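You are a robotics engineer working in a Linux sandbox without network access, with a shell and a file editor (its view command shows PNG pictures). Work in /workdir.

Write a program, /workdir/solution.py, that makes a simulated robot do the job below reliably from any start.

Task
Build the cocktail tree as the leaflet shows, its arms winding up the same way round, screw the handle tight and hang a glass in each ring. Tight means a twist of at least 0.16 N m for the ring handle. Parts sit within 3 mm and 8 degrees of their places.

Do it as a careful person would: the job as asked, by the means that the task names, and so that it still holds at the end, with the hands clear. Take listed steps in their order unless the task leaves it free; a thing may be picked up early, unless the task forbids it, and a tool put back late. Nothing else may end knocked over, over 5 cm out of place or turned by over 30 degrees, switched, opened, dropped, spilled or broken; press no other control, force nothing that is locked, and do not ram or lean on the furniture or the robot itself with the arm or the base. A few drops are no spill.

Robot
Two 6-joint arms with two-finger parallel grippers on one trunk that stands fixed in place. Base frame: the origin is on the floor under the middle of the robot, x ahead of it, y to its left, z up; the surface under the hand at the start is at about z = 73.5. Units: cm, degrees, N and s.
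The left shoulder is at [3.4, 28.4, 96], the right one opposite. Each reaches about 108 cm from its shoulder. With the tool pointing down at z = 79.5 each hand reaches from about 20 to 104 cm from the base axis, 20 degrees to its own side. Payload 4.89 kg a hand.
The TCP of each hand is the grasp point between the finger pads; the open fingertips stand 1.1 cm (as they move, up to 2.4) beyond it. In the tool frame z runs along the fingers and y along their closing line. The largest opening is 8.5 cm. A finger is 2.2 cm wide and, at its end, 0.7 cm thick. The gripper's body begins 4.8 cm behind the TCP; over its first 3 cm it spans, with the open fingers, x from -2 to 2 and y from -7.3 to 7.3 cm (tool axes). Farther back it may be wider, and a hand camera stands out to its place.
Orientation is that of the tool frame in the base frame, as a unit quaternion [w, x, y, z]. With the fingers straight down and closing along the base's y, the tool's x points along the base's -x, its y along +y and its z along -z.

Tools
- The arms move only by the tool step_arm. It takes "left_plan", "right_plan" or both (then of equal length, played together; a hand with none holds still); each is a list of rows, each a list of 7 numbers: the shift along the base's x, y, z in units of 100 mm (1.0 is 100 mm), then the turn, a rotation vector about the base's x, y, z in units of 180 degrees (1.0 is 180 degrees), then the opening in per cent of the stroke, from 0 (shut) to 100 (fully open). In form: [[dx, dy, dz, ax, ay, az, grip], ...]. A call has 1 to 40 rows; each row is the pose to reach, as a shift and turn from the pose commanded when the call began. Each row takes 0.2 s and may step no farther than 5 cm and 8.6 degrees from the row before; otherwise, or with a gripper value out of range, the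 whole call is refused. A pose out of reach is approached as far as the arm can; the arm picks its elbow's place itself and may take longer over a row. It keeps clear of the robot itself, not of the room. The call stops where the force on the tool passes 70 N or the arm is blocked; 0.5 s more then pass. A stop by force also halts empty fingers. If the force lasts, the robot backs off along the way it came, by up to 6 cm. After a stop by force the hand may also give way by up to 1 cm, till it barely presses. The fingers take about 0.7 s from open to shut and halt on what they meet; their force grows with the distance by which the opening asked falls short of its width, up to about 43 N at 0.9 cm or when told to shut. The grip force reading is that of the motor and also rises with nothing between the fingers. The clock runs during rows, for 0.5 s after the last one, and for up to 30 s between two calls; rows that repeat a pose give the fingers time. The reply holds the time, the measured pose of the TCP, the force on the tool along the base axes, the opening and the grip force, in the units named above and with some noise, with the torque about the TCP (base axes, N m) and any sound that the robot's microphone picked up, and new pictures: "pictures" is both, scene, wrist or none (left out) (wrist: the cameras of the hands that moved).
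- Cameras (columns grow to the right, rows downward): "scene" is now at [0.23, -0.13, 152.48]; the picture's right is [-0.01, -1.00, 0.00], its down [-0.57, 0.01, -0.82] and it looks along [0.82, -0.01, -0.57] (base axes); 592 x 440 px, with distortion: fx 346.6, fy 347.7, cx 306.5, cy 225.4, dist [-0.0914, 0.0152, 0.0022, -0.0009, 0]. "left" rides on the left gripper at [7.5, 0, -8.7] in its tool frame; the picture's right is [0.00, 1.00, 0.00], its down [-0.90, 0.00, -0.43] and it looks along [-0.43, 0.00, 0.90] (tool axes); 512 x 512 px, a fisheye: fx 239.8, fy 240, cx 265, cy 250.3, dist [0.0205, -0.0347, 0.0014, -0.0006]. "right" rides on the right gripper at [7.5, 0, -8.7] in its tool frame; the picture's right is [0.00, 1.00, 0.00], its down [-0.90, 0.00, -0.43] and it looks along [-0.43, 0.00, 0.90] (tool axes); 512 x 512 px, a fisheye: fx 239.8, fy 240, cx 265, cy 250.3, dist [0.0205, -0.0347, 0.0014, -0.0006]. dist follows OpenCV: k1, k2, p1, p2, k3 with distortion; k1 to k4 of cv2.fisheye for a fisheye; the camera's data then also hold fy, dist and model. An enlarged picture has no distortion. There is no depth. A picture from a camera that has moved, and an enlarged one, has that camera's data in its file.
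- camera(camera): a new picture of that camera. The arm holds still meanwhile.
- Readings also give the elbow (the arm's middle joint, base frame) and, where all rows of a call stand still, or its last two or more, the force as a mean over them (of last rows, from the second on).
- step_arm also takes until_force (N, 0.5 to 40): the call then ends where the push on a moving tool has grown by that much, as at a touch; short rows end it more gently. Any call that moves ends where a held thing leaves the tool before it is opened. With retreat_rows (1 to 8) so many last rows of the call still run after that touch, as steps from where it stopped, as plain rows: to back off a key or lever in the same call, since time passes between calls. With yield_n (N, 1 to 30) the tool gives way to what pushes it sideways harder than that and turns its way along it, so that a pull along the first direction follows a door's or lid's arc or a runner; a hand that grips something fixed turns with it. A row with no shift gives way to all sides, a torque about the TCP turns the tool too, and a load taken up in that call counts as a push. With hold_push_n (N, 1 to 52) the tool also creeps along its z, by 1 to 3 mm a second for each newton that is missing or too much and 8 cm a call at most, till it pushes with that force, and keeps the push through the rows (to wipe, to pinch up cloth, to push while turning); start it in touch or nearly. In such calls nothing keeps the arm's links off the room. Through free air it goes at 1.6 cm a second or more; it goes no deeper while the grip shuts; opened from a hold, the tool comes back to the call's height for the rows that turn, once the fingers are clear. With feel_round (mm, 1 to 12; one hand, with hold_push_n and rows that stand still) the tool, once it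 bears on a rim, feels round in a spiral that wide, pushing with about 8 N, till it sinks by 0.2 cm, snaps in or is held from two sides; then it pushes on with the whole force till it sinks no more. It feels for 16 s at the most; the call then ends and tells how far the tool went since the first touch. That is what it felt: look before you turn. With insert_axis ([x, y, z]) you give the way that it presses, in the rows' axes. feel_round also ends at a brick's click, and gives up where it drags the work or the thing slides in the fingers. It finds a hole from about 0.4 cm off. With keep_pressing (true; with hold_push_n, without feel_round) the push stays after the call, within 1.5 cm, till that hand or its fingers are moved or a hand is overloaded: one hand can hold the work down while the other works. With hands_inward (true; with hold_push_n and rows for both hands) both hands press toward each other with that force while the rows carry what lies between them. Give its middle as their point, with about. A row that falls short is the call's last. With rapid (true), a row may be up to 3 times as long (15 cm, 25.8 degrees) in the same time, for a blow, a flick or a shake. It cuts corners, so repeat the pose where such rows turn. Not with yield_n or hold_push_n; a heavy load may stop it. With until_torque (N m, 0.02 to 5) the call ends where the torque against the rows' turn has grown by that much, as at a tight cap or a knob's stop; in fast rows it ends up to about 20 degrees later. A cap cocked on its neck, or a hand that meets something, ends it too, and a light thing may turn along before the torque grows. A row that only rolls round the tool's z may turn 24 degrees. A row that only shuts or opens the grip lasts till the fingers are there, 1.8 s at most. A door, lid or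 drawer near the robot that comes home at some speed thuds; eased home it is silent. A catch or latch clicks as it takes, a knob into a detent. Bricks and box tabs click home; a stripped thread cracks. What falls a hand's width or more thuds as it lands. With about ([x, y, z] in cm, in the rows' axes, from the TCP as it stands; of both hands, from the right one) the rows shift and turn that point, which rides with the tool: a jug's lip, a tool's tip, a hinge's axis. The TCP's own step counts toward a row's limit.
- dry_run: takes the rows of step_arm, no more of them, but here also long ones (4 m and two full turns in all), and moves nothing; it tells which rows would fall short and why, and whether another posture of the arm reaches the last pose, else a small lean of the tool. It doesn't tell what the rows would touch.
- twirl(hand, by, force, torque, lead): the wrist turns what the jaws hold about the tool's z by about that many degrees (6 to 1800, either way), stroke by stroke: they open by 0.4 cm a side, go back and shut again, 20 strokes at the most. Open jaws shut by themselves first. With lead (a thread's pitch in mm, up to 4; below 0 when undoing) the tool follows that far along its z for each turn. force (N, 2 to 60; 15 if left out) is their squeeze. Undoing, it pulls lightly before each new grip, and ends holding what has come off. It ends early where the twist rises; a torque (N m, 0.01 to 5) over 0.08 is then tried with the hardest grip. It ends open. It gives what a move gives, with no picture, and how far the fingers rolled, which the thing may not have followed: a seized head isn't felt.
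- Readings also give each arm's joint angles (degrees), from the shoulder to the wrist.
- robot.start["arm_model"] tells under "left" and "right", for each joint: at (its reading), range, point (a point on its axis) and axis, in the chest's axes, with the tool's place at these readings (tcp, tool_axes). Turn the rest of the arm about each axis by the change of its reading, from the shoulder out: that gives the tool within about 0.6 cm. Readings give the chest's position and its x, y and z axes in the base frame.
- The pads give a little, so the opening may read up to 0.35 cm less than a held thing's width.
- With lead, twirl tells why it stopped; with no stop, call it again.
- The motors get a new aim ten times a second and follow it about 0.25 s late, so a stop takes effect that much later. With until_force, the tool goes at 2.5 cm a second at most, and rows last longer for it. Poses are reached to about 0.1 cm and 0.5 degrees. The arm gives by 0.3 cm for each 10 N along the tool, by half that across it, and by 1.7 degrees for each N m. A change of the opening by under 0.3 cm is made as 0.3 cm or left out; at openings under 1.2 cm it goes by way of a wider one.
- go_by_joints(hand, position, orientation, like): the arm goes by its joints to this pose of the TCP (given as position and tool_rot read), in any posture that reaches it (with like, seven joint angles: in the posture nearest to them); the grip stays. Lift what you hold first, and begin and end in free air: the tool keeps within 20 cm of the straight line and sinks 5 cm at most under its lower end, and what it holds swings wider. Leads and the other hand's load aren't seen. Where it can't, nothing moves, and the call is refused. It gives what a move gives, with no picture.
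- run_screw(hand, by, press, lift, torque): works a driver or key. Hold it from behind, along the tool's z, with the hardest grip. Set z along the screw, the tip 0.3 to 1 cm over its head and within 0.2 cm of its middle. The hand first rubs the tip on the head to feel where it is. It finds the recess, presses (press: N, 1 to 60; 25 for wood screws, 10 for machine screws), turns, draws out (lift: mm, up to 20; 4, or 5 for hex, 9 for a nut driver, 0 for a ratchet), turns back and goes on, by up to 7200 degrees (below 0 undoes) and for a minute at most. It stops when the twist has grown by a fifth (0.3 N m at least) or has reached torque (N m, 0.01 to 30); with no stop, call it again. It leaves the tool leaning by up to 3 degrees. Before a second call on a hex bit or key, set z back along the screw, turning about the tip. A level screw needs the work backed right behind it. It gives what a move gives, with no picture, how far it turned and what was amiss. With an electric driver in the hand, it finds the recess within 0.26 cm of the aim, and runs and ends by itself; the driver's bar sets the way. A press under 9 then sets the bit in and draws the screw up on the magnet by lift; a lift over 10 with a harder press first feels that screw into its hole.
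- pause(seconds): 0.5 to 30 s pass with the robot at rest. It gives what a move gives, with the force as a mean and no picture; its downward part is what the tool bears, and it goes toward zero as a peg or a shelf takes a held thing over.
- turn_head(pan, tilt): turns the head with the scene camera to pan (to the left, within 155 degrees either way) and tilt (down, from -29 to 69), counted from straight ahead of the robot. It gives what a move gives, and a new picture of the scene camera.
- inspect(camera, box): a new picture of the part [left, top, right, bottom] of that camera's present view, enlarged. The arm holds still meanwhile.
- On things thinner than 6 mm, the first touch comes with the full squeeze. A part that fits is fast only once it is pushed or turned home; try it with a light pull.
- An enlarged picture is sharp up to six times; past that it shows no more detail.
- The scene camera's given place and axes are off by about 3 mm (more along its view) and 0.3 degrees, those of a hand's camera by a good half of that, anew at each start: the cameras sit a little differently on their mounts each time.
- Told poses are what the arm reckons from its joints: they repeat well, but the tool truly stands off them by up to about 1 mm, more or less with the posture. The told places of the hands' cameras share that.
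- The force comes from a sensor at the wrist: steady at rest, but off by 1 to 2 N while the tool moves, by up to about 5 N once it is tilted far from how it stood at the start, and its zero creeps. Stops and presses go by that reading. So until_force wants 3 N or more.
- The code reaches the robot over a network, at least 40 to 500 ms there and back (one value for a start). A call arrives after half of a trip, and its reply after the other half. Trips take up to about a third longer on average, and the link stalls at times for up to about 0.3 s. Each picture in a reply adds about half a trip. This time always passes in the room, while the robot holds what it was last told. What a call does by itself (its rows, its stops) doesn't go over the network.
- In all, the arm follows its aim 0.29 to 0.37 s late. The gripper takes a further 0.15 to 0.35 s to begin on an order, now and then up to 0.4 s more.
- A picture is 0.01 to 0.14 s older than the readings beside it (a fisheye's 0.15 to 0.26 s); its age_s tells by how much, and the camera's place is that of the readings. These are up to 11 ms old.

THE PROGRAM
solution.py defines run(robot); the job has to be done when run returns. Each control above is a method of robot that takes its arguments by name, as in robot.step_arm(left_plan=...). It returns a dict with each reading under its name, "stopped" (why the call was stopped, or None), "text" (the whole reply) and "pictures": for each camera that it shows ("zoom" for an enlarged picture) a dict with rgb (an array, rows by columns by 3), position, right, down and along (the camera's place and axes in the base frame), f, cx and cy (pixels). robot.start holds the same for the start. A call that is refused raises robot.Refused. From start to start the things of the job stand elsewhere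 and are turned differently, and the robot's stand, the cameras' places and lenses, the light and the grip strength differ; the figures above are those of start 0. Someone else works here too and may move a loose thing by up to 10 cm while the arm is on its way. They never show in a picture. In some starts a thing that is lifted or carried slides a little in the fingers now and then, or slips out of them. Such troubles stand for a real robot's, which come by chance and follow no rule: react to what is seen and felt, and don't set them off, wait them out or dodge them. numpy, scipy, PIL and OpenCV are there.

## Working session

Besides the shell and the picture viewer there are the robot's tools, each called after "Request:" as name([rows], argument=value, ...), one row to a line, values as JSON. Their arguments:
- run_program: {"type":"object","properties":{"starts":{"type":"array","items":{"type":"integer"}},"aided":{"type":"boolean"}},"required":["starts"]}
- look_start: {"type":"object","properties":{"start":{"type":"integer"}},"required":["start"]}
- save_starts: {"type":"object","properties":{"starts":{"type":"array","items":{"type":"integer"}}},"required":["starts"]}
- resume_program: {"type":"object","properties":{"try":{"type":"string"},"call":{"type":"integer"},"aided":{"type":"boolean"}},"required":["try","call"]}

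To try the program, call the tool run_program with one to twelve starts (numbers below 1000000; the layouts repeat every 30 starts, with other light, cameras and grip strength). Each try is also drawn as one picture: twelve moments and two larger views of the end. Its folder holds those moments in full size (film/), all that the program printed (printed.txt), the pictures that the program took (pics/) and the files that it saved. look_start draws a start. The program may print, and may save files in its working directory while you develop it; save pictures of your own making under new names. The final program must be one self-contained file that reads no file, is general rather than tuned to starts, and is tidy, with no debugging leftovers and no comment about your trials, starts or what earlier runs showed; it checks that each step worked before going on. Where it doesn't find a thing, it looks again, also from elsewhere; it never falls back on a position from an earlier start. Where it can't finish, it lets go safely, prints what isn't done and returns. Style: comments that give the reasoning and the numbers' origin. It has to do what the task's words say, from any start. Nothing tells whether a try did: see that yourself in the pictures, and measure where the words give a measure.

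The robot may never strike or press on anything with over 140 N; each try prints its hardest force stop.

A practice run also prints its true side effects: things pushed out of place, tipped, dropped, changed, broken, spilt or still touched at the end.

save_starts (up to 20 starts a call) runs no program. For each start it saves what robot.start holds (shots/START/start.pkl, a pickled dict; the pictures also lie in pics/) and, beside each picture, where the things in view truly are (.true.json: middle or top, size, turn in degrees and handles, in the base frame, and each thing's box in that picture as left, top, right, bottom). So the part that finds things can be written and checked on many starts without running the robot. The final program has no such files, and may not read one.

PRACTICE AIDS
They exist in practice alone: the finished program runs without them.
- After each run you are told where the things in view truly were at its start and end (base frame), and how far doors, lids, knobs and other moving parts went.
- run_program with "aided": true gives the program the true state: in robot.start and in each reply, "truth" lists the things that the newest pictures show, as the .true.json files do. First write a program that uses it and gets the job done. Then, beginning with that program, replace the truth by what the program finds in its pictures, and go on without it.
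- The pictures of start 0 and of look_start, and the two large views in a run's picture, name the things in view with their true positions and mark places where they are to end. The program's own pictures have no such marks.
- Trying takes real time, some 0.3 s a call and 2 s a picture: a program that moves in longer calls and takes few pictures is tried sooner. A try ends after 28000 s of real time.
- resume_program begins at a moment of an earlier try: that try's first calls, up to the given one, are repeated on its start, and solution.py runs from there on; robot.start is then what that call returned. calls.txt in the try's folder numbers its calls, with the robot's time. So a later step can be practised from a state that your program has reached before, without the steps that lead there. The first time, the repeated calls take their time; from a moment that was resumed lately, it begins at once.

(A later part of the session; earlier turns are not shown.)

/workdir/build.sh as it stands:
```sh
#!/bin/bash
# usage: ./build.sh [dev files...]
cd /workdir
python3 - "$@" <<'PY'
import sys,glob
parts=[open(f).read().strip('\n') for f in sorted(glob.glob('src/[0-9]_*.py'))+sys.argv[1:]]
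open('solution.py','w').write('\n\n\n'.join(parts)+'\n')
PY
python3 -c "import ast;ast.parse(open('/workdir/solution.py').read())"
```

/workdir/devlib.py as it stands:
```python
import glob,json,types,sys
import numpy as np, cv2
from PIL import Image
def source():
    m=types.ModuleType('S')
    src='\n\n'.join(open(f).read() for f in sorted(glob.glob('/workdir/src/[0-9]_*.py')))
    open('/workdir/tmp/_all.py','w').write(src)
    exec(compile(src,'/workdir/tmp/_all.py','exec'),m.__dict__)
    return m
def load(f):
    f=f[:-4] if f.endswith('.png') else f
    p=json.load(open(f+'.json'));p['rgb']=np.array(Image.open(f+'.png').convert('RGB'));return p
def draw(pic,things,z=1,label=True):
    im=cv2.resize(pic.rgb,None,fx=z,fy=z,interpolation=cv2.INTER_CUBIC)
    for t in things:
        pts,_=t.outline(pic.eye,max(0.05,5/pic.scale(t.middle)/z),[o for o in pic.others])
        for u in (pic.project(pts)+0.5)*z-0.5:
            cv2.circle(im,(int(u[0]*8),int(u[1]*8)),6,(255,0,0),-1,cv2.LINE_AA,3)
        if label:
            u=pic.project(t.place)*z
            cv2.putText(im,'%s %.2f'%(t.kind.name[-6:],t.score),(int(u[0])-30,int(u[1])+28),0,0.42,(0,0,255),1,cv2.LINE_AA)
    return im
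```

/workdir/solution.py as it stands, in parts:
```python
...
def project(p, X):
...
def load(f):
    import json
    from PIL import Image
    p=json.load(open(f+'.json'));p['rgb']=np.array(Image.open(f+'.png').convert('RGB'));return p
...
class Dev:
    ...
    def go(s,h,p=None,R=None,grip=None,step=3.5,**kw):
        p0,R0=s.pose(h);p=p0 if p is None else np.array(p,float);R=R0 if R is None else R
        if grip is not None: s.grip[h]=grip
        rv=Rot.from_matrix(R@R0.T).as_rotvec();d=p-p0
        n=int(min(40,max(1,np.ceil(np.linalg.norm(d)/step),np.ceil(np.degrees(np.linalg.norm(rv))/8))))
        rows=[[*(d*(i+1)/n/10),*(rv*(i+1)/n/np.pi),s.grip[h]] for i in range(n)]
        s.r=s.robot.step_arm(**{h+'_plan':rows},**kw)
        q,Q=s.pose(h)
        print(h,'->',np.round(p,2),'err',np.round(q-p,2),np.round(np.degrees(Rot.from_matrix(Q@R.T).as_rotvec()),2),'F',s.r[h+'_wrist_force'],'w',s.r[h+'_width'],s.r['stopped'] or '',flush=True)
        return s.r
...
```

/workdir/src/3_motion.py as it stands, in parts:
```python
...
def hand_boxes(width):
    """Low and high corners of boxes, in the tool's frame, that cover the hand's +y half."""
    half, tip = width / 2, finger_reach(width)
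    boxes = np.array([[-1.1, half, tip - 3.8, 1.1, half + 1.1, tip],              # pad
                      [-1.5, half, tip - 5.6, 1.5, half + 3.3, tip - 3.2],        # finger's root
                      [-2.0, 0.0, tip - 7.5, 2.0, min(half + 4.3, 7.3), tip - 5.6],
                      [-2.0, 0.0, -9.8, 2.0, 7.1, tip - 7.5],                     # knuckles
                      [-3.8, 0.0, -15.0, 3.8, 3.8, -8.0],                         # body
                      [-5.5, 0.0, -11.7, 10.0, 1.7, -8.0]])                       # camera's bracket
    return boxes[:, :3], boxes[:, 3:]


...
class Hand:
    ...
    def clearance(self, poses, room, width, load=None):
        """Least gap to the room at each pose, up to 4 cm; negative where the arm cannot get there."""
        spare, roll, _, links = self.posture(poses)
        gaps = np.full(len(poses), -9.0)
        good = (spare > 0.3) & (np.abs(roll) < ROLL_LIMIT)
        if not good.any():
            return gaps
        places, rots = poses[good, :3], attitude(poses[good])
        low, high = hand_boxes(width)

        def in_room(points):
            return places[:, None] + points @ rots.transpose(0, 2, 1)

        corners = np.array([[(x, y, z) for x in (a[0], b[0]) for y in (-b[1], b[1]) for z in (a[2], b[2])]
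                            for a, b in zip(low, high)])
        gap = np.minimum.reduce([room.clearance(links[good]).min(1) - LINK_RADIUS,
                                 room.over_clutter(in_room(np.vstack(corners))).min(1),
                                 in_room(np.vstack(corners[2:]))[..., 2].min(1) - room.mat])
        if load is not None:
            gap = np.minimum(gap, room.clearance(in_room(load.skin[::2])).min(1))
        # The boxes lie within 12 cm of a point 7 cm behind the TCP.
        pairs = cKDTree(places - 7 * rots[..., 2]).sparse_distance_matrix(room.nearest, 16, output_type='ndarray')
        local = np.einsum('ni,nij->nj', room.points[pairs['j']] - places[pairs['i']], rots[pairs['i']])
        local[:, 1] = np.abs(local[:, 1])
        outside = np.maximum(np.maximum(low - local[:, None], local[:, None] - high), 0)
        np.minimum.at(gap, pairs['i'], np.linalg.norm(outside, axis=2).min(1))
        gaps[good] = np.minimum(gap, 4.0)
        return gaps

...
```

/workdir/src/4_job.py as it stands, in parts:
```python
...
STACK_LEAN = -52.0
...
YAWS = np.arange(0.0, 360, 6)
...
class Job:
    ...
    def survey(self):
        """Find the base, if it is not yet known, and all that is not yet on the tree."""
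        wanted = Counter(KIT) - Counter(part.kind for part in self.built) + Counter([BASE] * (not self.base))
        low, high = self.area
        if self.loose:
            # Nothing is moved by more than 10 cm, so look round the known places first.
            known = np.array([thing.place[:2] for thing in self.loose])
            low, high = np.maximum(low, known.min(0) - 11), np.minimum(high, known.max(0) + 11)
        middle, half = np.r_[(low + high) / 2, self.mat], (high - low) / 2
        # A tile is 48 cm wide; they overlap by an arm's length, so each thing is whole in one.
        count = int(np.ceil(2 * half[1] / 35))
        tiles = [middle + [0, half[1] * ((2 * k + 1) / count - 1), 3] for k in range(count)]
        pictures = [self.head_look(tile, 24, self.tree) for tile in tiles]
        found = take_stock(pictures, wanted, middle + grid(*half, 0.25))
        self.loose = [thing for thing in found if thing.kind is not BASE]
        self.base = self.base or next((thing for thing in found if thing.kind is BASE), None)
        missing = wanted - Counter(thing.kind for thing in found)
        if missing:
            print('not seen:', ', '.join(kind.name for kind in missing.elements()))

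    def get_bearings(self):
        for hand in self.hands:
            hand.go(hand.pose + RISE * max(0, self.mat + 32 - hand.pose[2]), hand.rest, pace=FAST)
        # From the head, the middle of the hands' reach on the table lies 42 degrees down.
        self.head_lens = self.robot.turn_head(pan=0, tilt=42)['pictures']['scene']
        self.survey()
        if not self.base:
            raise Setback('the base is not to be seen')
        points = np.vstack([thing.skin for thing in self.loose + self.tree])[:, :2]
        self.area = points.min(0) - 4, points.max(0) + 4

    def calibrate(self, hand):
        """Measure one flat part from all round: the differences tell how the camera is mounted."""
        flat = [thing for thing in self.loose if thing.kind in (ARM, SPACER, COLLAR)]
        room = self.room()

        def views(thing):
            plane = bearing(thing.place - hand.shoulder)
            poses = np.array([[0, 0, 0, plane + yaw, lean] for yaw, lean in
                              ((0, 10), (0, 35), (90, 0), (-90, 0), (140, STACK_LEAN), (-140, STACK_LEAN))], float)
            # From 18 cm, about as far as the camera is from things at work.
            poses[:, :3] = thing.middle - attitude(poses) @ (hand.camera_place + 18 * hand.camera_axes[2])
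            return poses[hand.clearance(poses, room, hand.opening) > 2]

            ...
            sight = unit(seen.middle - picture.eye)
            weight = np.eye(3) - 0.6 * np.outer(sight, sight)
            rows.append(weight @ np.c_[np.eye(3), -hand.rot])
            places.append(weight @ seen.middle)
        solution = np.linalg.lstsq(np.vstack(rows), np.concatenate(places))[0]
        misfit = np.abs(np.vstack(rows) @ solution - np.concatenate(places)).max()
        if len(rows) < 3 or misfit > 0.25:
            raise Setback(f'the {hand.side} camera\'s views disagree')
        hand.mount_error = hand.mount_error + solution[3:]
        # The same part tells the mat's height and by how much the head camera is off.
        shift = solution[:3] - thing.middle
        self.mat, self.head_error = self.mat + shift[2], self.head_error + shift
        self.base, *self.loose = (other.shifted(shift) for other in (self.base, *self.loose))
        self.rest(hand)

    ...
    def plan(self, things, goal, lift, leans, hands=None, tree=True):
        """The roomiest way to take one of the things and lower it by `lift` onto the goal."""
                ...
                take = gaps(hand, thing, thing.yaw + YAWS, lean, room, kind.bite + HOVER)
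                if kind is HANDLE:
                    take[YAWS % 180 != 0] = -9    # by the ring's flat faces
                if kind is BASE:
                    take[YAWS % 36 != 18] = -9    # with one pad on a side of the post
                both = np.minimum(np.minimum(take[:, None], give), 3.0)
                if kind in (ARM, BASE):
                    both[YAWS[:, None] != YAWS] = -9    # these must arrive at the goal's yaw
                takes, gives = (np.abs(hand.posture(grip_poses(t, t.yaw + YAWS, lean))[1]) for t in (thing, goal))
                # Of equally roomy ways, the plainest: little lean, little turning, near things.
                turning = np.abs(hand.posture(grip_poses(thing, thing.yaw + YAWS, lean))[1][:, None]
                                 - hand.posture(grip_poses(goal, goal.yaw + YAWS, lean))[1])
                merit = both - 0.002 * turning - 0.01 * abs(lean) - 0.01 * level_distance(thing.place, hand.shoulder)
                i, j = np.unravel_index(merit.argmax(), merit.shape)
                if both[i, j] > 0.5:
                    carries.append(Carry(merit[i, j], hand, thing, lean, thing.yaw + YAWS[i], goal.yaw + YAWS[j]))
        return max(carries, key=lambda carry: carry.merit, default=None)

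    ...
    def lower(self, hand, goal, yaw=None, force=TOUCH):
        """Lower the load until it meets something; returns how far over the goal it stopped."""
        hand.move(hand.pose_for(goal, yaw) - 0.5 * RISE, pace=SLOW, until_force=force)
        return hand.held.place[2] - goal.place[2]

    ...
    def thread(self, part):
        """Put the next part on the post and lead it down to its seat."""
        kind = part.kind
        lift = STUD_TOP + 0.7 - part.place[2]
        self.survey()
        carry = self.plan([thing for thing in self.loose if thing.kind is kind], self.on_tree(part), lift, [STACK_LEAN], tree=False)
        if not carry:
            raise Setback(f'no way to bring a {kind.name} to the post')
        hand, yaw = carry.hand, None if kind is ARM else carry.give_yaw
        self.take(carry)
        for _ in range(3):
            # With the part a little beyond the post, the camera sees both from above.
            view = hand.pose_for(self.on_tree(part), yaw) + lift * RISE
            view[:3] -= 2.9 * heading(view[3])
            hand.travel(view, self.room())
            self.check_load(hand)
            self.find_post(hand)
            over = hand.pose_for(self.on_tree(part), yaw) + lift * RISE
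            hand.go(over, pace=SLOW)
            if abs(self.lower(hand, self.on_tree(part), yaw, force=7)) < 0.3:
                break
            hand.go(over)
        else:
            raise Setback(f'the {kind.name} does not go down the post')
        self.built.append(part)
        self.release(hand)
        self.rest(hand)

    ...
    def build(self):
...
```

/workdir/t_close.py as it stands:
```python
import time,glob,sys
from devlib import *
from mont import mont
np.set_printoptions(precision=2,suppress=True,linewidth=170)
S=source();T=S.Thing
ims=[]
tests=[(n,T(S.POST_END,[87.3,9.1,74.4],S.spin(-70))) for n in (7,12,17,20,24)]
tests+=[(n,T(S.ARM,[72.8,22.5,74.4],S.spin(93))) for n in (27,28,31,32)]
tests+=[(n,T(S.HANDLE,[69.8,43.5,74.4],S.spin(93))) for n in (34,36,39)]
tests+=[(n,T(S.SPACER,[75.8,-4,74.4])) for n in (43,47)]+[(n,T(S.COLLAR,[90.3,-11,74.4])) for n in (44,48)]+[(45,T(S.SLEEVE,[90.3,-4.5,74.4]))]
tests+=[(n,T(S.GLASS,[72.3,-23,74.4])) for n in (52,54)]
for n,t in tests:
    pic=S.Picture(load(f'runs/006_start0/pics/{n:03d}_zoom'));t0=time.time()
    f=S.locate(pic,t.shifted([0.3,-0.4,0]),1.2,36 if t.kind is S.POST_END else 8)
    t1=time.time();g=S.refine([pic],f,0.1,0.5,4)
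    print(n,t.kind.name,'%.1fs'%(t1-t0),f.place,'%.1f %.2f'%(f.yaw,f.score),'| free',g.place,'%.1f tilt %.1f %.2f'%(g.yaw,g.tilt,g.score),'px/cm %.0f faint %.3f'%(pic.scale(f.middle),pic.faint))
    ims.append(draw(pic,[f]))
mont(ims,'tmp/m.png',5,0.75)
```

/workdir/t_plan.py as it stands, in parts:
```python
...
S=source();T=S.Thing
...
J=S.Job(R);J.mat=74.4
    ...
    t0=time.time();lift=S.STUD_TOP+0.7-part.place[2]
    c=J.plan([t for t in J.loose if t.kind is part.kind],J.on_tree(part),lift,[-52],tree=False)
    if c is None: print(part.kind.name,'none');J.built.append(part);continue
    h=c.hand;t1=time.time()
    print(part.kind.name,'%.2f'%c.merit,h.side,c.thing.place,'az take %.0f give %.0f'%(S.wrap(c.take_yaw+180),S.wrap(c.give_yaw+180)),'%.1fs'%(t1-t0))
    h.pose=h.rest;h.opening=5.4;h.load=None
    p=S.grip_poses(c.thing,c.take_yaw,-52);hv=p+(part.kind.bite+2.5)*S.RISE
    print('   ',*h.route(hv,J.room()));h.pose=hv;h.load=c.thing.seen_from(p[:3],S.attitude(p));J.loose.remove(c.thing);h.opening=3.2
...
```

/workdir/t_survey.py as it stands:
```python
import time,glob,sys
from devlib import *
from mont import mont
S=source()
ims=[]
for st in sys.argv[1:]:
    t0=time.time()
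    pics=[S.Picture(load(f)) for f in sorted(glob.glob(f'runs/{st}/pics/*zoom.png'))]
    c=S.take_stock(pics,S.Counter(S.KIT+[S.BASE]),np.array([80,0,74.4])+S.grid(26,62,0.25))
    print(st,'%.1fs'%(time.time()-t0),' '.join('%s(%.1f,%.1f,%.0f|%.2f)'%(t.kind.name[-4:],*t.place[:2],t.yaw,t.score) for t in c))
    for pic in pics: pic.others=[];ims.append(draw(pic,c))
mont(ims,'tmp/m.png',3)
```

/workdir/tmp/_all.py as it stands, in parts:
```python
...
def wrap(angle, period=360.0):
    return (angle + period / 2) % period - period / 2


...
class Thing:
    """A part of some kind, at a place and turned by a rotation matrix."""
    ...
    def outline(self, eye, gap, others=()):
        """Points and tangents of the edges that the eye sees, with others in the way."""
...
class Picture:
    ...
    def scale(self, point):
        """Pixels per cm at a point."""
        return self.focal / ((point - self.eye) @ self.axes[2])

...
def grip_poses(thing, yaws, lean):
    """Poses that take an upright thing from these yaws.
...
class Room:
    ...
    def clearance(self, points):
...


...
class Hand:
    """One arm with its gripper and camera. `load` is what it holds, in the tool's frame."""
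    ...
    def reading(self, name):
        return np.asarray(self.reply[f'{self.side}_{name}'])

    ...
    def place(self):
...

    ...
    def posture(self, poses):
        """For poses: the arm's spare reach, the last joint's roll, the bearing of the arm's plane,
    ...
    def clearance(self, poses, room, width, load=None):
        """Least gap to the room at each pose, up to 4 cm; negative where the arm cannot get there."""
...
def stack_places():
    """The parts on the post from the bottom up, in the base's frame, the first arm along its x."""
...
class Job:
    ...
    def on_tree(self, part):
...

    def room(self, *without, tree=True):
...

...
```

```bash
cd /workdir && cat > t_dbg.py <<'EOF'
from t_plan import *
az=np.arange(-140,141,10.)
def row(h,t,room,lift,lean=-52):
    P=S.grip_poses(t,az+(180 if lean<0 else 0),lean)+np.linspace(0,lift,2+int(lift/4))[:,None,None]*S.RISE
    g=h.clearance(P.reshape(-1,5),room,t.kind.width+2.2).reshape(len(P),-1).min(0)
    return ' '.join('  . ' if v<-8 else '%4.1f'%v for v in g)
print(' '*26+' '.join('%4d'%a for a in az))
for t in J.loose:
    if t.kind in (S.GLASS,S.HANDLE): continue
    for h in J.hands:
        if h.side=='right' and t.kind is S.ARM: continue
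        print('%-6s %-5s %5.1f %5.1f '%(t.kind.name[-6:],h.side,*t.place[:2]),row(h,t,J.room(t),t.kind.bite+2.5))
for p in S.stack_places():
    if p.kind is S.SPACER: continue
    for h in J.hands: print('%-6s %-5s z %5.1f     '%(p.kind.name[-6:],h.side,p.place[2]),row(h,J.on_tree(p),J.room(tree=False),S.STUD_TOP+0.7-p.place[2]))
EOF
python3 t_dbg.py
```

```text
(array([ 64.5, -35.2]), array([98.3, 52.5]))
                          -140 -130 -120 -110 -100  -90  -80  -70  -60  -50  -40  -30  -20  -10    0   10   20   30   40   50   60   70   80   90  100  110  120  130  140
sleeve left   90.3  -4.5    .    .    .    .  -0.9  0.3 -1.5 -4.3 -4.1 -1.2  1.4   .    .    .   4.0  3.1  2.5  2.1  0.9   .    .    .    .    .    .    .    .    .    . 
sleeve right  90.3  -4.5    .    .    .    .    .    .    .    .    .  -1.2  1.4  3.5  3.0  0.8 -0.3   .    .  -0.8 -3.6 -6.0 -7.9   .    .    .  -6.1   .    .    .    . 
spacer left   82.8  -4.0    .    .  -1.4 -1.3 -3.8 -4.8 -2.6 -0.1  0.9  0.9  0.9   .    .   1.2  1.1  1.1  0.9  0.9  0.4  0.1 -0.5   .    .    .    .    .    .    .    . 
spacer right  82.8  -4.0    .    .    .    .    .    .    .  -0.1  0.9  0.9  0.9  0.9  1.0  1.2  1.1   .    .  -0.4 -3.2 -5.3 -6.8   .    .    .    .    .  -7.4   .    . 
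spacer left   75.8  -4.0    .  -3.8 -4.7 -3.5 -0.7  1.1  1.7  1.6  1.5  2.0  2.0   .    .   1.2  1.1  1.1  0.9  0.9  1.0  1.1  0.6 -0.9   .    .    .    .    .    .    . 
spacer right  75.8  -4.0    .    .    .    .    .    .   1.7  1.6  1.5  2.0  2.0  1.6  1.4  1.2  1.1   .    .   0.9  1.0  1.1 -0.1 -2.0 -4.3 -7.3   .    .  -7.5 -5.5 -3.2
spacer left   75.8 -10.5    .  -3.6 -2.8 -4.3 -2.0  1.7  1.7  1.7  1.5  1.1  1.0   .    .   1.1  1.1  1.2  0.8  0.0  0.0 -0.6 -1.9   .    .    .    .    .    .    .    . 
spacer right  75.8 -10.5    .    .    .    .  -2.0  1.7  1.7  1.7  1.5  1.1  1.0  0.9  0.9  1.1  1.1   .    .   0.0  0.0 -0.6 -1.9 -2.0 -2.9 -6.1   .    .  -7.3 -6.5 -5.8
spacer left   82.8 -10.5    .    .    .  -4.7 -4.8 -4.6 -1.5  0.5  1.0  1.0  1.0   .    .   0.4  0.0  0.0  0.0 -0.9 -2.1   .    .    .    .    .    .    .    .    .    . 
spacer right  82.8 -10.5    .    .    .    .    .    .  -1.5  0.5  1.0  1.0  1.0  0.9  0.8  0.4  0.0   .    .  -1.4 -2.2 -3.4 -4.9 -7.0   .    .    .    .  -7.3   .    . 
collar left   90.3 -11.0    .    .    .    .    .  -4.7 -4.5 -4.7 -0.9  0.0  0.0   .    .   0.0  0.0  0.0 -1.1   .    .    .    .    .    .    .    .    .    .    .    . 
collar right  90.3 -11.0    .    .    .    .    .    .    .  -4.7 -0.9  0.0  0.0 -2.4 -4.4 -3.9 -2.3   .    .  -6.9   .    .    .    .    .    .    .    .    .    .    . 
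ng arm left   90.8  22.5    .    .    .    .    .    .    .  -7.5 -6.3 -4.6 -2.5 -0.0  1.0   .    .   1.1  1.0  1.1 -1.3 -3.7 -4.7 -2.7 -1.9   .    .    .    .    .    . 
ng arm left   81.8  22.5    .  -5.0 -5.9 -6.8   .    .  -6.1 -3.5 -1.1  0.7  1.6  1.8  1.5   .    .   0.4  0.6  0.5  0.4  0.4  0.0  0.0 -1.0 -2.6 -3.1   .    .    .    . 
ng arm left   72.8  22.5  -2.7 -4.9 -5.9 -6.7 -5.3 -1.4  1.6  3.5  3.6  3.6  3.6  3.5  2.9   .    .   2.9  3.5  3.6  3.6  3.0  2.1  1.7  1.5  1.7  1.5  0.1 -2.3 -4.4 -4.5
ng arm left   87.8  37.5    .    .    .    .    .    .    .    .    .  -7.2 -4.4 -1.6 -0.7  0.2   .    .   1.1  0.9  1.1  1.3  0.9  0.8 -1.1  0.4  1.6   .    .    .    . 
ng arm left   78.8  37.5    .  -7.2   .    .    .    .    .    .    .  -5.4 -3.0 -0.1  0.0  0.0   .    .   0.0  0.6  1.1  1.3  1.5  1.8  2.1  0.5 -1.1  0.6  0.9  0.0   . 
sleeve left  z   2.2        .    .    .   2.2  1.8  1.5  1.8  2.6  3.9  4.0  4.0  4.0   .    .   4.0  4.0  4.0  4.0  4.0  4.0  4.0  4.0   .    .    .    .    .    .    . 
sleeve right z   2.2        .    .    .    .    .    .    .    .    .    .    .   4.0  4.0  4.0  4.0  4.0   .    .   2.5  2.1  2.7  2.5  1.7  1.3  1.4   .    .    .    . 
ng arm left  z   9.7        .    .    .   2.2  1.8  1.5  1.8  2.6  3.9  4.0  4.0  4.0   .    .   4.0  4.0  4.0  4.0  4.0  4.0  4.0  4.0   .    .    .    .    .    .    . 
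ng arm right z   9.7        .    .    .    .    .    .    .    .    .    .    .   4.0  4.0  4.0  4.0  4.0   .    .   4.0  4.0  4.0  2.8  2.4  2.0  2.2   .    .    .    . 
ng arm left  z  12.7        .    .    .   2.4  3.1  1.5  1.8  2.6  3.9  4.0  4.0  4.0   .    .   4.0  4.0  4.0  4.0  4.0  4.0  4.0  4.0   .    .    .    .    .    .    . 
ng arm right z  12.7        .    .    .    .    .    .    .    .    .    .    .   4.0  4.0  4.0  4.0  4.0   .    .   4.0  4.0  4.0  3.2  3.2  2.8  3.0   .    .    .    . 
ng arm left  z  15.7        .    .    .   3.3  4.0  4.0  1.8  2.6  3.9  4.0  4.0  4.0   .    .   4.0  4.0  4.0  4.0  4.0  4.0  4.0  4.0   .    .    .    .    .    .    . 
ng arm right z  15.7        .    .    .    .    .    .    .    .    .    .    .   4.0  4.0  4.0  4.0  4.0   .    .   4.0  4.0  4.0  4.0  3.8  3.4  3.7   .    .    .    . 
ng arm left  z  18.7        .    .    .   4.0  4.0  4.0  4.0  2.7  3.9  4.0  4.0  4.0   .    .   4.0  4.0  4.0  4.0  4.0  4.0  4.0  4.0   .    .    .    .    .    .    . 
ng arm right z  18.7        .    .    .    .    .    .    .    .    .    .    .   4.0  4.0  4.0  4.0  4.0   .    .   4.0  4.0  4.0  4.0  3.8  3.7  4.0   .    .    .    . 
ng arm left  z  21.7        .    .    .   4.0  4.0  4.0  4.0  4.0  4.0  4.0  4.0  4.0   .    .   4.0  4.0  4.0  4.0  4.0  4.0  4.0  4.0   .    .    .    .    .    .    . 
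ng arm right z  21.7        .    .    .    .    .    .    .    .    .    .    .   4.0  4.0  4.0  4.0  4.0   .    .   4.0  4.0  4.0  4.0  4.0  4.0  4.0   .    .    .    . 
collar left  z  23.7        .    .    .   4.0  4.0  4.0  4.0  4.0  4.0  4.0  4.0  4.0   .    .   4.0  4.0  4.0  4.0  4.0  4.0  4.0  4.0   .    .    .    .    .    .    . 
collar right z  23.7        .    .    .    .    .    .    .    .    .    .    .   4.0  4.0  4.0  4.0  4.0   .    .   4.0  4.0  4.0  4.0  4.0  4.0  4.0   .    .    .    . 
```

```bash
cd /workdir && python3 - <<'EOF'
s=open('src/3_motion.py').read()
a=s.index("    boxes = np.array([[-1.1");b=s.index("    return boxes[:, :3]")
s=s[:a]+'''    boxes = np.array([[-1.1, half, tip - 3.8, 1.1, half + 0.9, tip],                  # pad
                      [-1.4, half, tip - 5.8, 1.4, half + 3.3, tip - 3.7],            # finger's root
                      [-2.0, half, -4.8, 2.0, half + 1.6, max(tip - 4.0, -4.8)],      # its inner link
                      [-2.0, 0.0, -9.8, 2.0, min(half + 4.6, 7.3), -4.8],             # knuckles
                      [-3.8, 0.0, -15.0, 3.8, 3.8, -8.0],                             # body
                      [-5.5, 0.0, -11.7, 10.0, 1.7, -8.0]])                           # camera's bracket
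'''+s[b:]
s=s.replace("np.vstack(corners[2:])","np.vstack(corners[3:])")
open('src/3_motion.py','w').write(s)
s=open('t_plan.py').read()
s=s.replace("lift,[-52],tree","lift,[-52] if part.place[2]<14 else [-52,-42,-34],tree").replace("c.take_yaw,-52)","c.take_yaw,c.lean)").replace("'az take","c.lean,'az take")
open('t_plan.py','w').write(s)
EOF
python3 t_plan.py
```

```text
(array([ 64.5, -35.2]), array([98.3, 52.5]))
long sleeve 1.55 right [90.3 -4.5 74.4] -52 az take -24 give -12 0.0s
    [ 53.7 -41.  110.1  59.8 -19.9] [ 89.2  -4.   86.7 156.  -52. ]
    [ 89.2  -4.   98.7 156.  -52. ] [ 85.1  10.3 108.4 168.  -52. ]
    [ 61.1 -22.   98.   84.7  -0. ] [ 48. -56. 104.   0.   0.] 0.1s
ring arm 1.33 left [72.8 22.5 74.4] -52 az take -42 give 66 0.1s
    [57.7 39.6 95.3 68.4 -0. ] [ 71.9  23.3  81.2 138.  -52. ]
    [58.3 32.8 96.6  5.2 -0. ] [  84.1   12.3  104.  -114.   -52. ]
    [ 58.6  10.2 101.  -91.8  -0. ] [ 48.  56. 104.  -0.   0.] 0.2s
short spacer 0.17 right [75.8 -4.  74.4] -52 az take -18 give -12 0.1s
    [ 48.2 -40.8 107.6  62.1 -19.9] [ 74.7  -3.6  80.2 162.  -52. ]
    [ 72.2  -7.8 101.2 165.7 -52. ] [ 85.1  10.3 103.4 168.  -52. ]
    [ 61.1 -22.  100.3  84.7  -0. ] [ 48. -56. 104.   0.   0.] 0.1s
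ring arm 0.60 left [78.8 37.5 74.4] -52 az take 84 give -96 0.1s
    [ 56.5  40.9  94.9 -33.8 -18.3] [ 78.7  36.3  81.2 -96.  -52. ]
    [ 78.7  36.3  88.3 -96.  -52. ] [ 75.2  11.2 117.2  53.3  -0. ] [ 83.2   9.  104.   84.  -52. ]
    [ 48.  56. 104.  -0.   0.] 0.2s
short spacer 1.89 right [ 75.8 -10.5  74.4] -34 az take -12 give 0 0.3s
    [ 46.2 -28.   94.6  67.4 -13.6] [ 75.4 -10.4  80.4 168.  -34. ]
    [ 75.4 -10.4 100.4 168.  -34. ] [ 85.9  10.7 103.7 180.  -34. ]
    [ 48. -56. 104.   0.   0.] 0.1s
ring arm 0.79 left [87.8 37.5 74.4] -34 az take 72 give -36 0.2s
    [ 59.7  41.2  95.  -38.  -12. ] [  87.7   37.1   81.4 -108.   -34. ]
    [ 67.   39.5 113.7  48.  -34. ] [ 85.4   9.2 104.2 144.  -34. ]
    [ 48.  56. 104.  -0.   0.] 0.2s
short spacer 0.19 left [82.8 -4.  74.4] -34 az take 30 give 36 0.2s
    [  69.3   -2.6   83.8 -110.2  -25. ] [  82.4   -4.2   80.4 -150.   -34. ]
    [  65.2   -2.8  112.2 -144.   -34. ] [  85.4   12.2  103.7 -144.   -34. ]
    [ 66.7  17.7 110.6 -99.1 -23.4] [ 48.  56. 104.  -0.   0.] 0.4s
ring arm 1.05 left [90.8 22.5 74.4] -34 az take -30 give -66 0.2s
    [ 75.2  17.2  84.5 110.2 -25. ] [ 90.4  22.7  81.4 150.  -34. ]
    [ 90.4  22.7  85.  150.  -34. ] [ 88.9  12.9 106.  116.3 -34. ] [ 84.4   8.4 104.2 114.  -34. ]
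    [ 48.  56. 104.  -0.   0.] 0.2s
short spacer 0.25 right [ 82.8 -10.5  74.4] -52 az take -30 give -18 0.1s
    [ 64.8 -13.5 105.8  92.5 -32.1] [ 81.8  -9.9  80.2 150.  -52. ]
    [ 73.   -7.1 101.8 154.6 -52. ] [ 85.1  10.2 103.4 162.  -52. ]
    [ 65.2 -14.9 111.7 111.4 -35.8] [ 48. -56. 104.   0.   0.] 0.2s
ring arm 0.32 left [81.8 22.5 74.4] -34 az take 36 give 72 0.1s
    [ 62.4  39.1  95.4 -71.4  -0. ] [  81.5   22.3   81.4 -144.   -34. ]
    [  78.8   25.7   99.6 -144.   -34. ] [  84.2   13.1  104.2 -108.   -34. ]
    [ 67.8  16.9 113.7 -74.3 -23.4] [ 48.  56. 104.  -0.   0.] 0.1s
top collar -0.19 right [ 90.3 -11.   74.4] -34 az take -30 give -18 0.1s
    [ 48.  -56.  107.9   0.    0. ] [ 90.5  -4.8 100.5 136.7 -31. ] [ 90.  -10.8  80.2 150.  -34. ]
    [ 87.3  -7.4  98.4 150.  -34. ] [ 85.8   9.9 103.7 162.  -34. ]
    [ 48. -56. 104.   0.   0.] 0.5s
```

```bash
cd /workdir && python3 - <<'EOF'
s=open('src/4_job.py').read()
s=s.replace("""        carry = self.plan([thing for thing in self.loose if thing.kind is kind], self.on_tree(part), lift, [STACK_LEAN], tree=False)
""","""        # Once the camera stays over the stud's top, the hand may stand steeper and needs less room.
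        leans = [STACK_LEAN] if part.place[2] < 14 else [STACK_LEAN, -42, -34]
        things = [thing for thing in self.loose if thing.kind is kind]
        carry = self.plan(things, self.on_tree(part), lift, leans, tree=False)
""")
s=s.replace("""                takes, gives = (np.abs(hand.posture(grip_poses(t, t.yaw + YAWS, lean))[1]) for t in (thing, goal))
""","")
open('src/4_job.py','w').write(s)
EOF
cat > dev_hook.py <<'EOF'
# ======== DEV HOOK ========
import time as _time, pickle as _pickle, base64 as _b64, traceback as _tb, sys as _sys
np.set_printoptions(precision=2, suppress=True, linewidth=220)
_D = dict(calls=0, truth=[], n=0, t0=_time.time(), clock=0, job=None)
_KINDS = {k.name: k for k in (BASE, POST_END, SLEEVE, SPACER, ARM, COLLAR, HANDLE, GLASS, RING)}
class _Proxy:
    def __init__(s, r): s._r = r; s.start = r.start; s.Refused = r.Refused
    def __getattr__(s, name):
        f = getattr(s._r, name)
        def g(**kw):
            r = f(**kw); _D['calls'] += 1; _D['clock'] = r.get('clock', _D['clock'])
            if r.get('truth'): _D['truth'] = r['truth']
            snd = [l for l in r.get('text', '').split('\n') if 'sound' in l.lower() or 'heard' in l.lower()]
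            if snd: print('      SOUND', snd)
            if name not in ('step_arm', 'inspect', 'turn_head'): print('   ', name, {k: v for k, v in kw.items()}, '->', r['text'][:400].replace('\n', ' | '))
            return r
        return g
_play = Hand.play
def _play2(self, poses, **o):
    r = _play(self, poses, **o)
    err = self.place - poses[-1][:3]
    print('  c%d %s %s n%d %s err%s F%s T%s w%.2f %s' % (_D['calls'], self.side[0], poses[-1], len(poses), o or '', err, self.reading('wrist_force'), self.reading('wrist_torque'), self.reading('width'), (r or '')[:110]))
    return r
Hand.play = _play2
def _truth_err(t):
    name = {'glass': 'cordial glass'}.get(t.kind.name, t.kind.name); best = ''
    c = []
    for x in _D['truth']:
        if isinstance(x, dict) and x.get('name') == name and 'middle' in x: c.append(t.middle - np.array(x['middle']))
    return min(c, key=np.linalg.norm) if c else ''
def _overlay(pic, things, tag):
    im = np.ascontiguousarray(pic.rgb[..., ::-1]).copy()
    for t in things:
        pts, _ = t.outline(pic.eye, max(0.05, 6 / pic.scale(t.middle)), [o for o in pic.others if o is not t])
        for u in pic.project(pts): cv2.circle(im, (int(u[0] * 8), int(u[1] * 8)), 6, (0, 0, 255), -1, cv2.LINE_AA, 3)
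    cv2.putText(im, tag, (5, 18), 0, 0.55, (255, 255, 0), 2, cv2.LINE_AA)
    cv2.imwrite('ov_%03d.jpg' % _D['calls'], im, [1, 88])
_locate = locate
def locate(picture, thing, *a, **k):
    t = _locate(picture, thing, *a, **k)
    print('  c%d SEE %s %s yaw %.1f tilt %.1f score %.2f moved %s %.1f truth-err %s' % (_D['calls'], t.kind.name, t.place, t.yaw, t.tilt, t.score, t.place - thing.place, wrap(t.yaw - thing.yaw), _truth_err(t)))
    _overlay(picture, [t], 'c%d %s %.2f' % (_D['calls'], t.kind.name, t.score))
    return t
_stock = take_stock
def take_stock(pictures, wanted, places):
    t0 = _time.time(); f = _stock(pictures, wanted, places)
    print('  c%d STOCK %.1fs' % (_D['calls'], _time.time() - t0), ' '.join('%s(%.1f,%.1f|%.2f)' % (t.kind.name.split()[-1][:3], *t.place[:2], t.score) for t in f))
    return f
def _enc(o):
    if isinstance(o, Thing): return ('T', o.kind.name, o.place.tolist(), o.rot.tolist())
    if isinstance(o, Hand): return ('H', o.side)
    if isinstance(o, list): return [_enc(x) for x in o]
    if isinstance(o, dict) and 'rgb' in o: return {**o, 'rgb': o['rgb'].shape}
    return o
def _dec(o, job):
    if isinstance(o, tuple) and isinstance(o[0], str) and o[0] == 'T': return Thing(_KINDS[o[1]], o[2], np.array(o[3]))
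    if isinstance(o, tuple) and isinstance(o[0], str) and o[0] == 'H': return job.hands[o[1] == 'right']
    if isinstance(o, list): return [_dec(x, job) for x in o]
    if isinstance(o, dict) and 'rgb' in o: return {**o, 'rgb': np.zeros(o['rgb'], np.uint8)}
    return o
_HF = ('load', 'opening', 'aim', 'pose', 'lens', 'camera_place', 'camera_axes', 'mount_error')
def _checkpoint(job):
    st = dict(job={k: _enc(v) for k, v in vars(job).items() if k not in ('robot', 'hands')}, hands=[{k: _enc(getattr(h, k)) for k in _HF} for h in job.hands], calls=_D['calls'], n=_D['n'])
    open('ck_%03d.pkl' % _D['calls'], 'wb').write(_pickle.dumps(st))
_attempt = Job.attempt
_RESUME = globals().get('_RESUME')
def _attempt2(self, step, *a):
    _D['n'] += 1
    if _RESUME and _D['n'] <= _D['skip']: return True
    print('STEP %d %s %s  [call %d, clock %.0f, real %.0f]' % (_D['n'], step.__name__, ' '.join(getattr(getattr(x, 'kind', None), 'name', getattr(x, 'side', '')) for x in a), _D['calls'], _D['clock'], _time.time() - _D['t0']))
    r = _attempt(self, step, *a)
    if step.__name__ == 'calibrate': print('  mount', a[0].mount_error, 'mat %.2f' % self.mat, 'head', self.head_error)
    _checkpoint(self)
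    if _D['n'] == globals().get('_STOP'): raise SystemExit
    return r
Job.attempt = _attempt2
_init = Job.__init__
def _init2(self, robot):
    if _RESUME:
        st = _pickle.loads(_b64.b64decode(_RESUME))
        robot.start = dict(robot.start); robot.start['pictures'] = {s: _dec(h['lens'], None) for s, h in zip(('left', 'right'), st['hands'])}
    _init(self, robot); _D['job'] = self
    if _RESUME:
        for k, v in st['job'].items(): setattr(self, k, _dec(v, self))
        for h, d in zip(self.hands, st['hands']):
            for k, v in d.items(): setattr(h, k, _dec(v, self))
        _D['calls'], _D['skip'] = st['calls'], st['n']
Job.__init__ = _init2
_run = run
def run(robot):
    try: _run(_Proxy(robot))
    except SystemExit: pass
    except Exception: _tb.print_exc(file=_sys.stdout)
    print('END calls %d clock %.0f real %.0f' % (_D['calls'], _D['clock'], _time.time() - _D['t0']))
EOF
cat > mkdev.sh <<'EOF'
#!/bin/bash
# usage: ./mkdev.sh [stop_step|0] [checkpoint.pkl] [extra dev file]
cd /workdir
echo "_STOP = ${1:-0}" > tmp/opts.py
if [ -n "$2" ] && [ "$2" != "-" ]; then echo "_RESUME = '$(base64 -w0 $2)'" >> tmp/opts.py; fi
./build.sh tmp/opts.py dev_hook.py $3
EOF
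chmod +x mkdev.sh; ./mkdev.sh 7; python3 -c "
import json;d=json.load(open('shots/0/pics/000_scene.true.json'));print(type(d), d[:2] if isinstance(d,list) else {k:(v[:2] if isinstance(v,list) else v) for k,v in d.items()})"
```

```text
<class 'dict'> {'time_s': 0.0, 'things': [{'name': 'long sleeve', 'centre': [90.3, -4.5, 78.1], 'size': [3.2, 3.0, 7.5], 'yaw': -90.0, 'tilt': 0, 'foot_top_z': [74.4, 81.9], 'box': [312, 243, 322, 267]}, {'name': 'ring arm', 'centre': [90.8, 27.2, 75.4], 'size': [12.6, 5.1, 2.0], 'yaw': 90.0, 'tilt': 0, 'foot_top_z': [74.4, 76.4], 'box': [206, 259, 234, 269]}]}
```

Request:
run_program(starts=[0], aided=true)

```text
start 0: the program ran to its end; ended at 179 s after 74 calls; force stops 0; side effects: tree spacer0 is still touched; picture: runs/010_start0/film.png
truly, at the start (base frame, cm): long sleeve middle [90.3, -4.5, 78.1], turned -90.0 degrees; ring arm middle [90.8, 27.2, 75.4], turned 90.0 degrees; cordial glass middle [90.8, -18.0, 79.4], turned -90.0 degrees; short spacer middle [82.8, -4.0, 74.9], turned -90.0 degrees; ring arm middle [81.8, 27.2, 75.4], turned 90.0 degrees; cordial glass middle [90.8, -28.0, 79.4], turned -90.0 degrees; short spacer middle [75.8, -4.0, 74.9], turned -90.0 degrees; ring arm middle [72.8, 27.2, 75.4], turned 90.0 degrees; cordial glass middle [81.3, -18.5, 79.4], turned -90.0 degrees; short spacer middle [75.8, -10.5, 74.9], turned -90.0 degrees; ring arm middle [87.8, 42.2, 75.4], turned 90.0 degrees; cordial glass middle [81.3, -28.5, 79.4], turned -90.0 degrees; short spacer middle [82.8, -10.5, 74.9], turned -90.0 degrees; ring arm middle [78.8, 42.2, 75.4], turned 90.0 degrees; cordial glass middle [72.3, -23.0, 79.4], turned -90.0 degrees; top collar middle [90.3,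 -11.0, 74.8], turned -90.0 degrees
truly, at the end (base frame, cm): long sleeve middle [83.1, 10.7, 104.7], turned -80.0 degrees; ring arm middle [90.8, 27.2, 75.4], turned 90.0 degrees; cordial glass middle [90.8, -18.0, 79.4], turned -90.0 degrees; short spacer middle [82.8, -4.0, 74.9], turned -90.0 degrees; ring arm middle [81.8, 27.2, 75.4], turned 90.0 degrees; cordial glass middle [90.8, -28.0, 79.4], turned -90.0 degrees; short spacer middle [75.8, -4.0, 74.9], turned -90.0 degrees; ring arm middle [72.8, 27.2, 75.4], turned 90.0 degrees; cordial glass middle [81.3, -18.5, 79.4], turned -90.0 degrees; short spacer middle [70.3, -5.3, 74.9], turned -91.0 degrees; ring arm middle [87.8, 42.2, 75.4], turned 90.0 degrees; cordial glass middle [81.3, -28.5, 79.4], turned -90.0 degrees; short spacer middle [82.8, -10.5, 74.9], turned -90.0 degrees; ring arm middle [78.8, 42.2, 75.4], turned 90.0 degrees; cordial glass middle [72.3, -23.0, 79.4], turned -90.0 degrees; top collar middle [90.3, -11.0, 74.8], turned -90.0 degrees
s much as was asked; the commanded pose now 
  c62 r [ 81.96  10.95 108.39 168.06 -52.1 ] n10  err[ 0.02 -0.02 -0.  ] F[ 1.  -0.3 -1.1] T[0.01 0.   0.  ] w3.07 
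  c63 r [ 84.8   10.35 108.39 168.06 -52.1 ] n10  err[ 0.01  0.04 -0.03] F[ 1.  -0.1 -0.5] T[-0.02  0.07  0.01] w3.07 
  c64 SEE long sleeve [ 86.06  10.28 101.01] yaw 12.1 tilt 0.6 score 0.86 moved [ 0.08  0.07 -0.01] 0.0 truth-err 
  c65 SEE post [83.19 10.79 74.46] yaw -162.3 tilt 0.0 score 0.77 moved [0.01 0.02 0.  ] -0.2 truth-err 
  c66 r [ 81.94  10.99 108.39 168.06 -52.1 ] n4  err[-0.06 -0.01  0.1 ] F[ 0.7 -0.1 -1.6] T[-0.04 -0.09 -0.03] w3.07 
  c67 r [ 81.94  10.99  83.49 168.06 -52.1 ] n32 {'until_force': 7} err[ 0.   -0.01  1.01] F[ 0.7 -0.1 -0.5] T[-0.05 -0.03 -0.03] w3.07 stopped in row 32 (right hand): the force on the tool changed by as much as was asked; the commanded pose now 
  c68 r [ 81.94  10.99 108.39 168.06 -52.1 ] n10  err[0.02 0.   0.08] F[ 0.4 -0.8 -0.8] T[ 0.03 -0.01  0.07] w3.07 
  c69 r [ 84.77  10.39 108.39 168.06 -52.1 ] n10  err[-0.   -0.01 -0.  ] F[ 1.2  0.  -1.8] T[-0.05 -0.04 -0.02] w3.07 
  c70 SEE long sleeve [ 86.05  10.29 101.05] yaw 12.4 tilt 0.5 score 0.86 moved [ 0.03  0.11 -0.  ] -0.0 truth-err 
  c71 SEE post [83.17 10.79 74.46] yaw -162.3 tilt 0.0 score 0.74 moved [-0.02 -0.    0.  ] 0.0 truth-err 
  c72 r [ 81.91  10.96 108.39 168.06 -52.1 ] n4  err[-0.02  0.05 -0.05] F[ 1.1  0.5 -0.5] T[-0.04  0.08 -0.08] w3.07 
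  c73 r [ 81.91  10.96  83.49 168.06 -52.1 ] n32 {'until_force': 7} err[0.03 0.02 1.01] F[1.  1.  0.7] T[-0.1   0.11 -0.11] w3.07 stopped in row 32 (right hand): the force on the tool changed by as much as was asked; the commanded pose now 
  c74 r [ 81.91  10.96 108.39 168.06 -52.1 ] n10  err[ 0.01 -0.02 -0.05] F[ 0.4  1.1 -1.2] T[-0.13 -0.06 -0.17] w3.07 
Traceback (most recent call last):
  File "solution.py", line 1189, in run
    try: _run(_Proxy(robot))
         ~~~~^^^^^^^^^^^^^^^
  File "solution.py", line 1093, in run
    Job(robot).build()
    ~~~~~~~~~~~~~~~~^^
  File "solution.py", line 1089, in build
    self.attempt(self.thread, part)
    ~~~~~~~~~~~~^^^^^^^^^^^^^^^^^^^
  File "solution.py", line 1169, in _attempt2
    r = _attempt(self, step, *a)
  File "solution.py", line 1081, in attempt
    step(*arguments)
    ~~~~^^^^^^^^^^^^
  File "solution.py", line 1075, in thread
    raise Setback(f'the {kind.name} does not go down the post')
<run_path>.Setback: the long sleeve does not go down the post
END calls 74 clock 179 real 261
```

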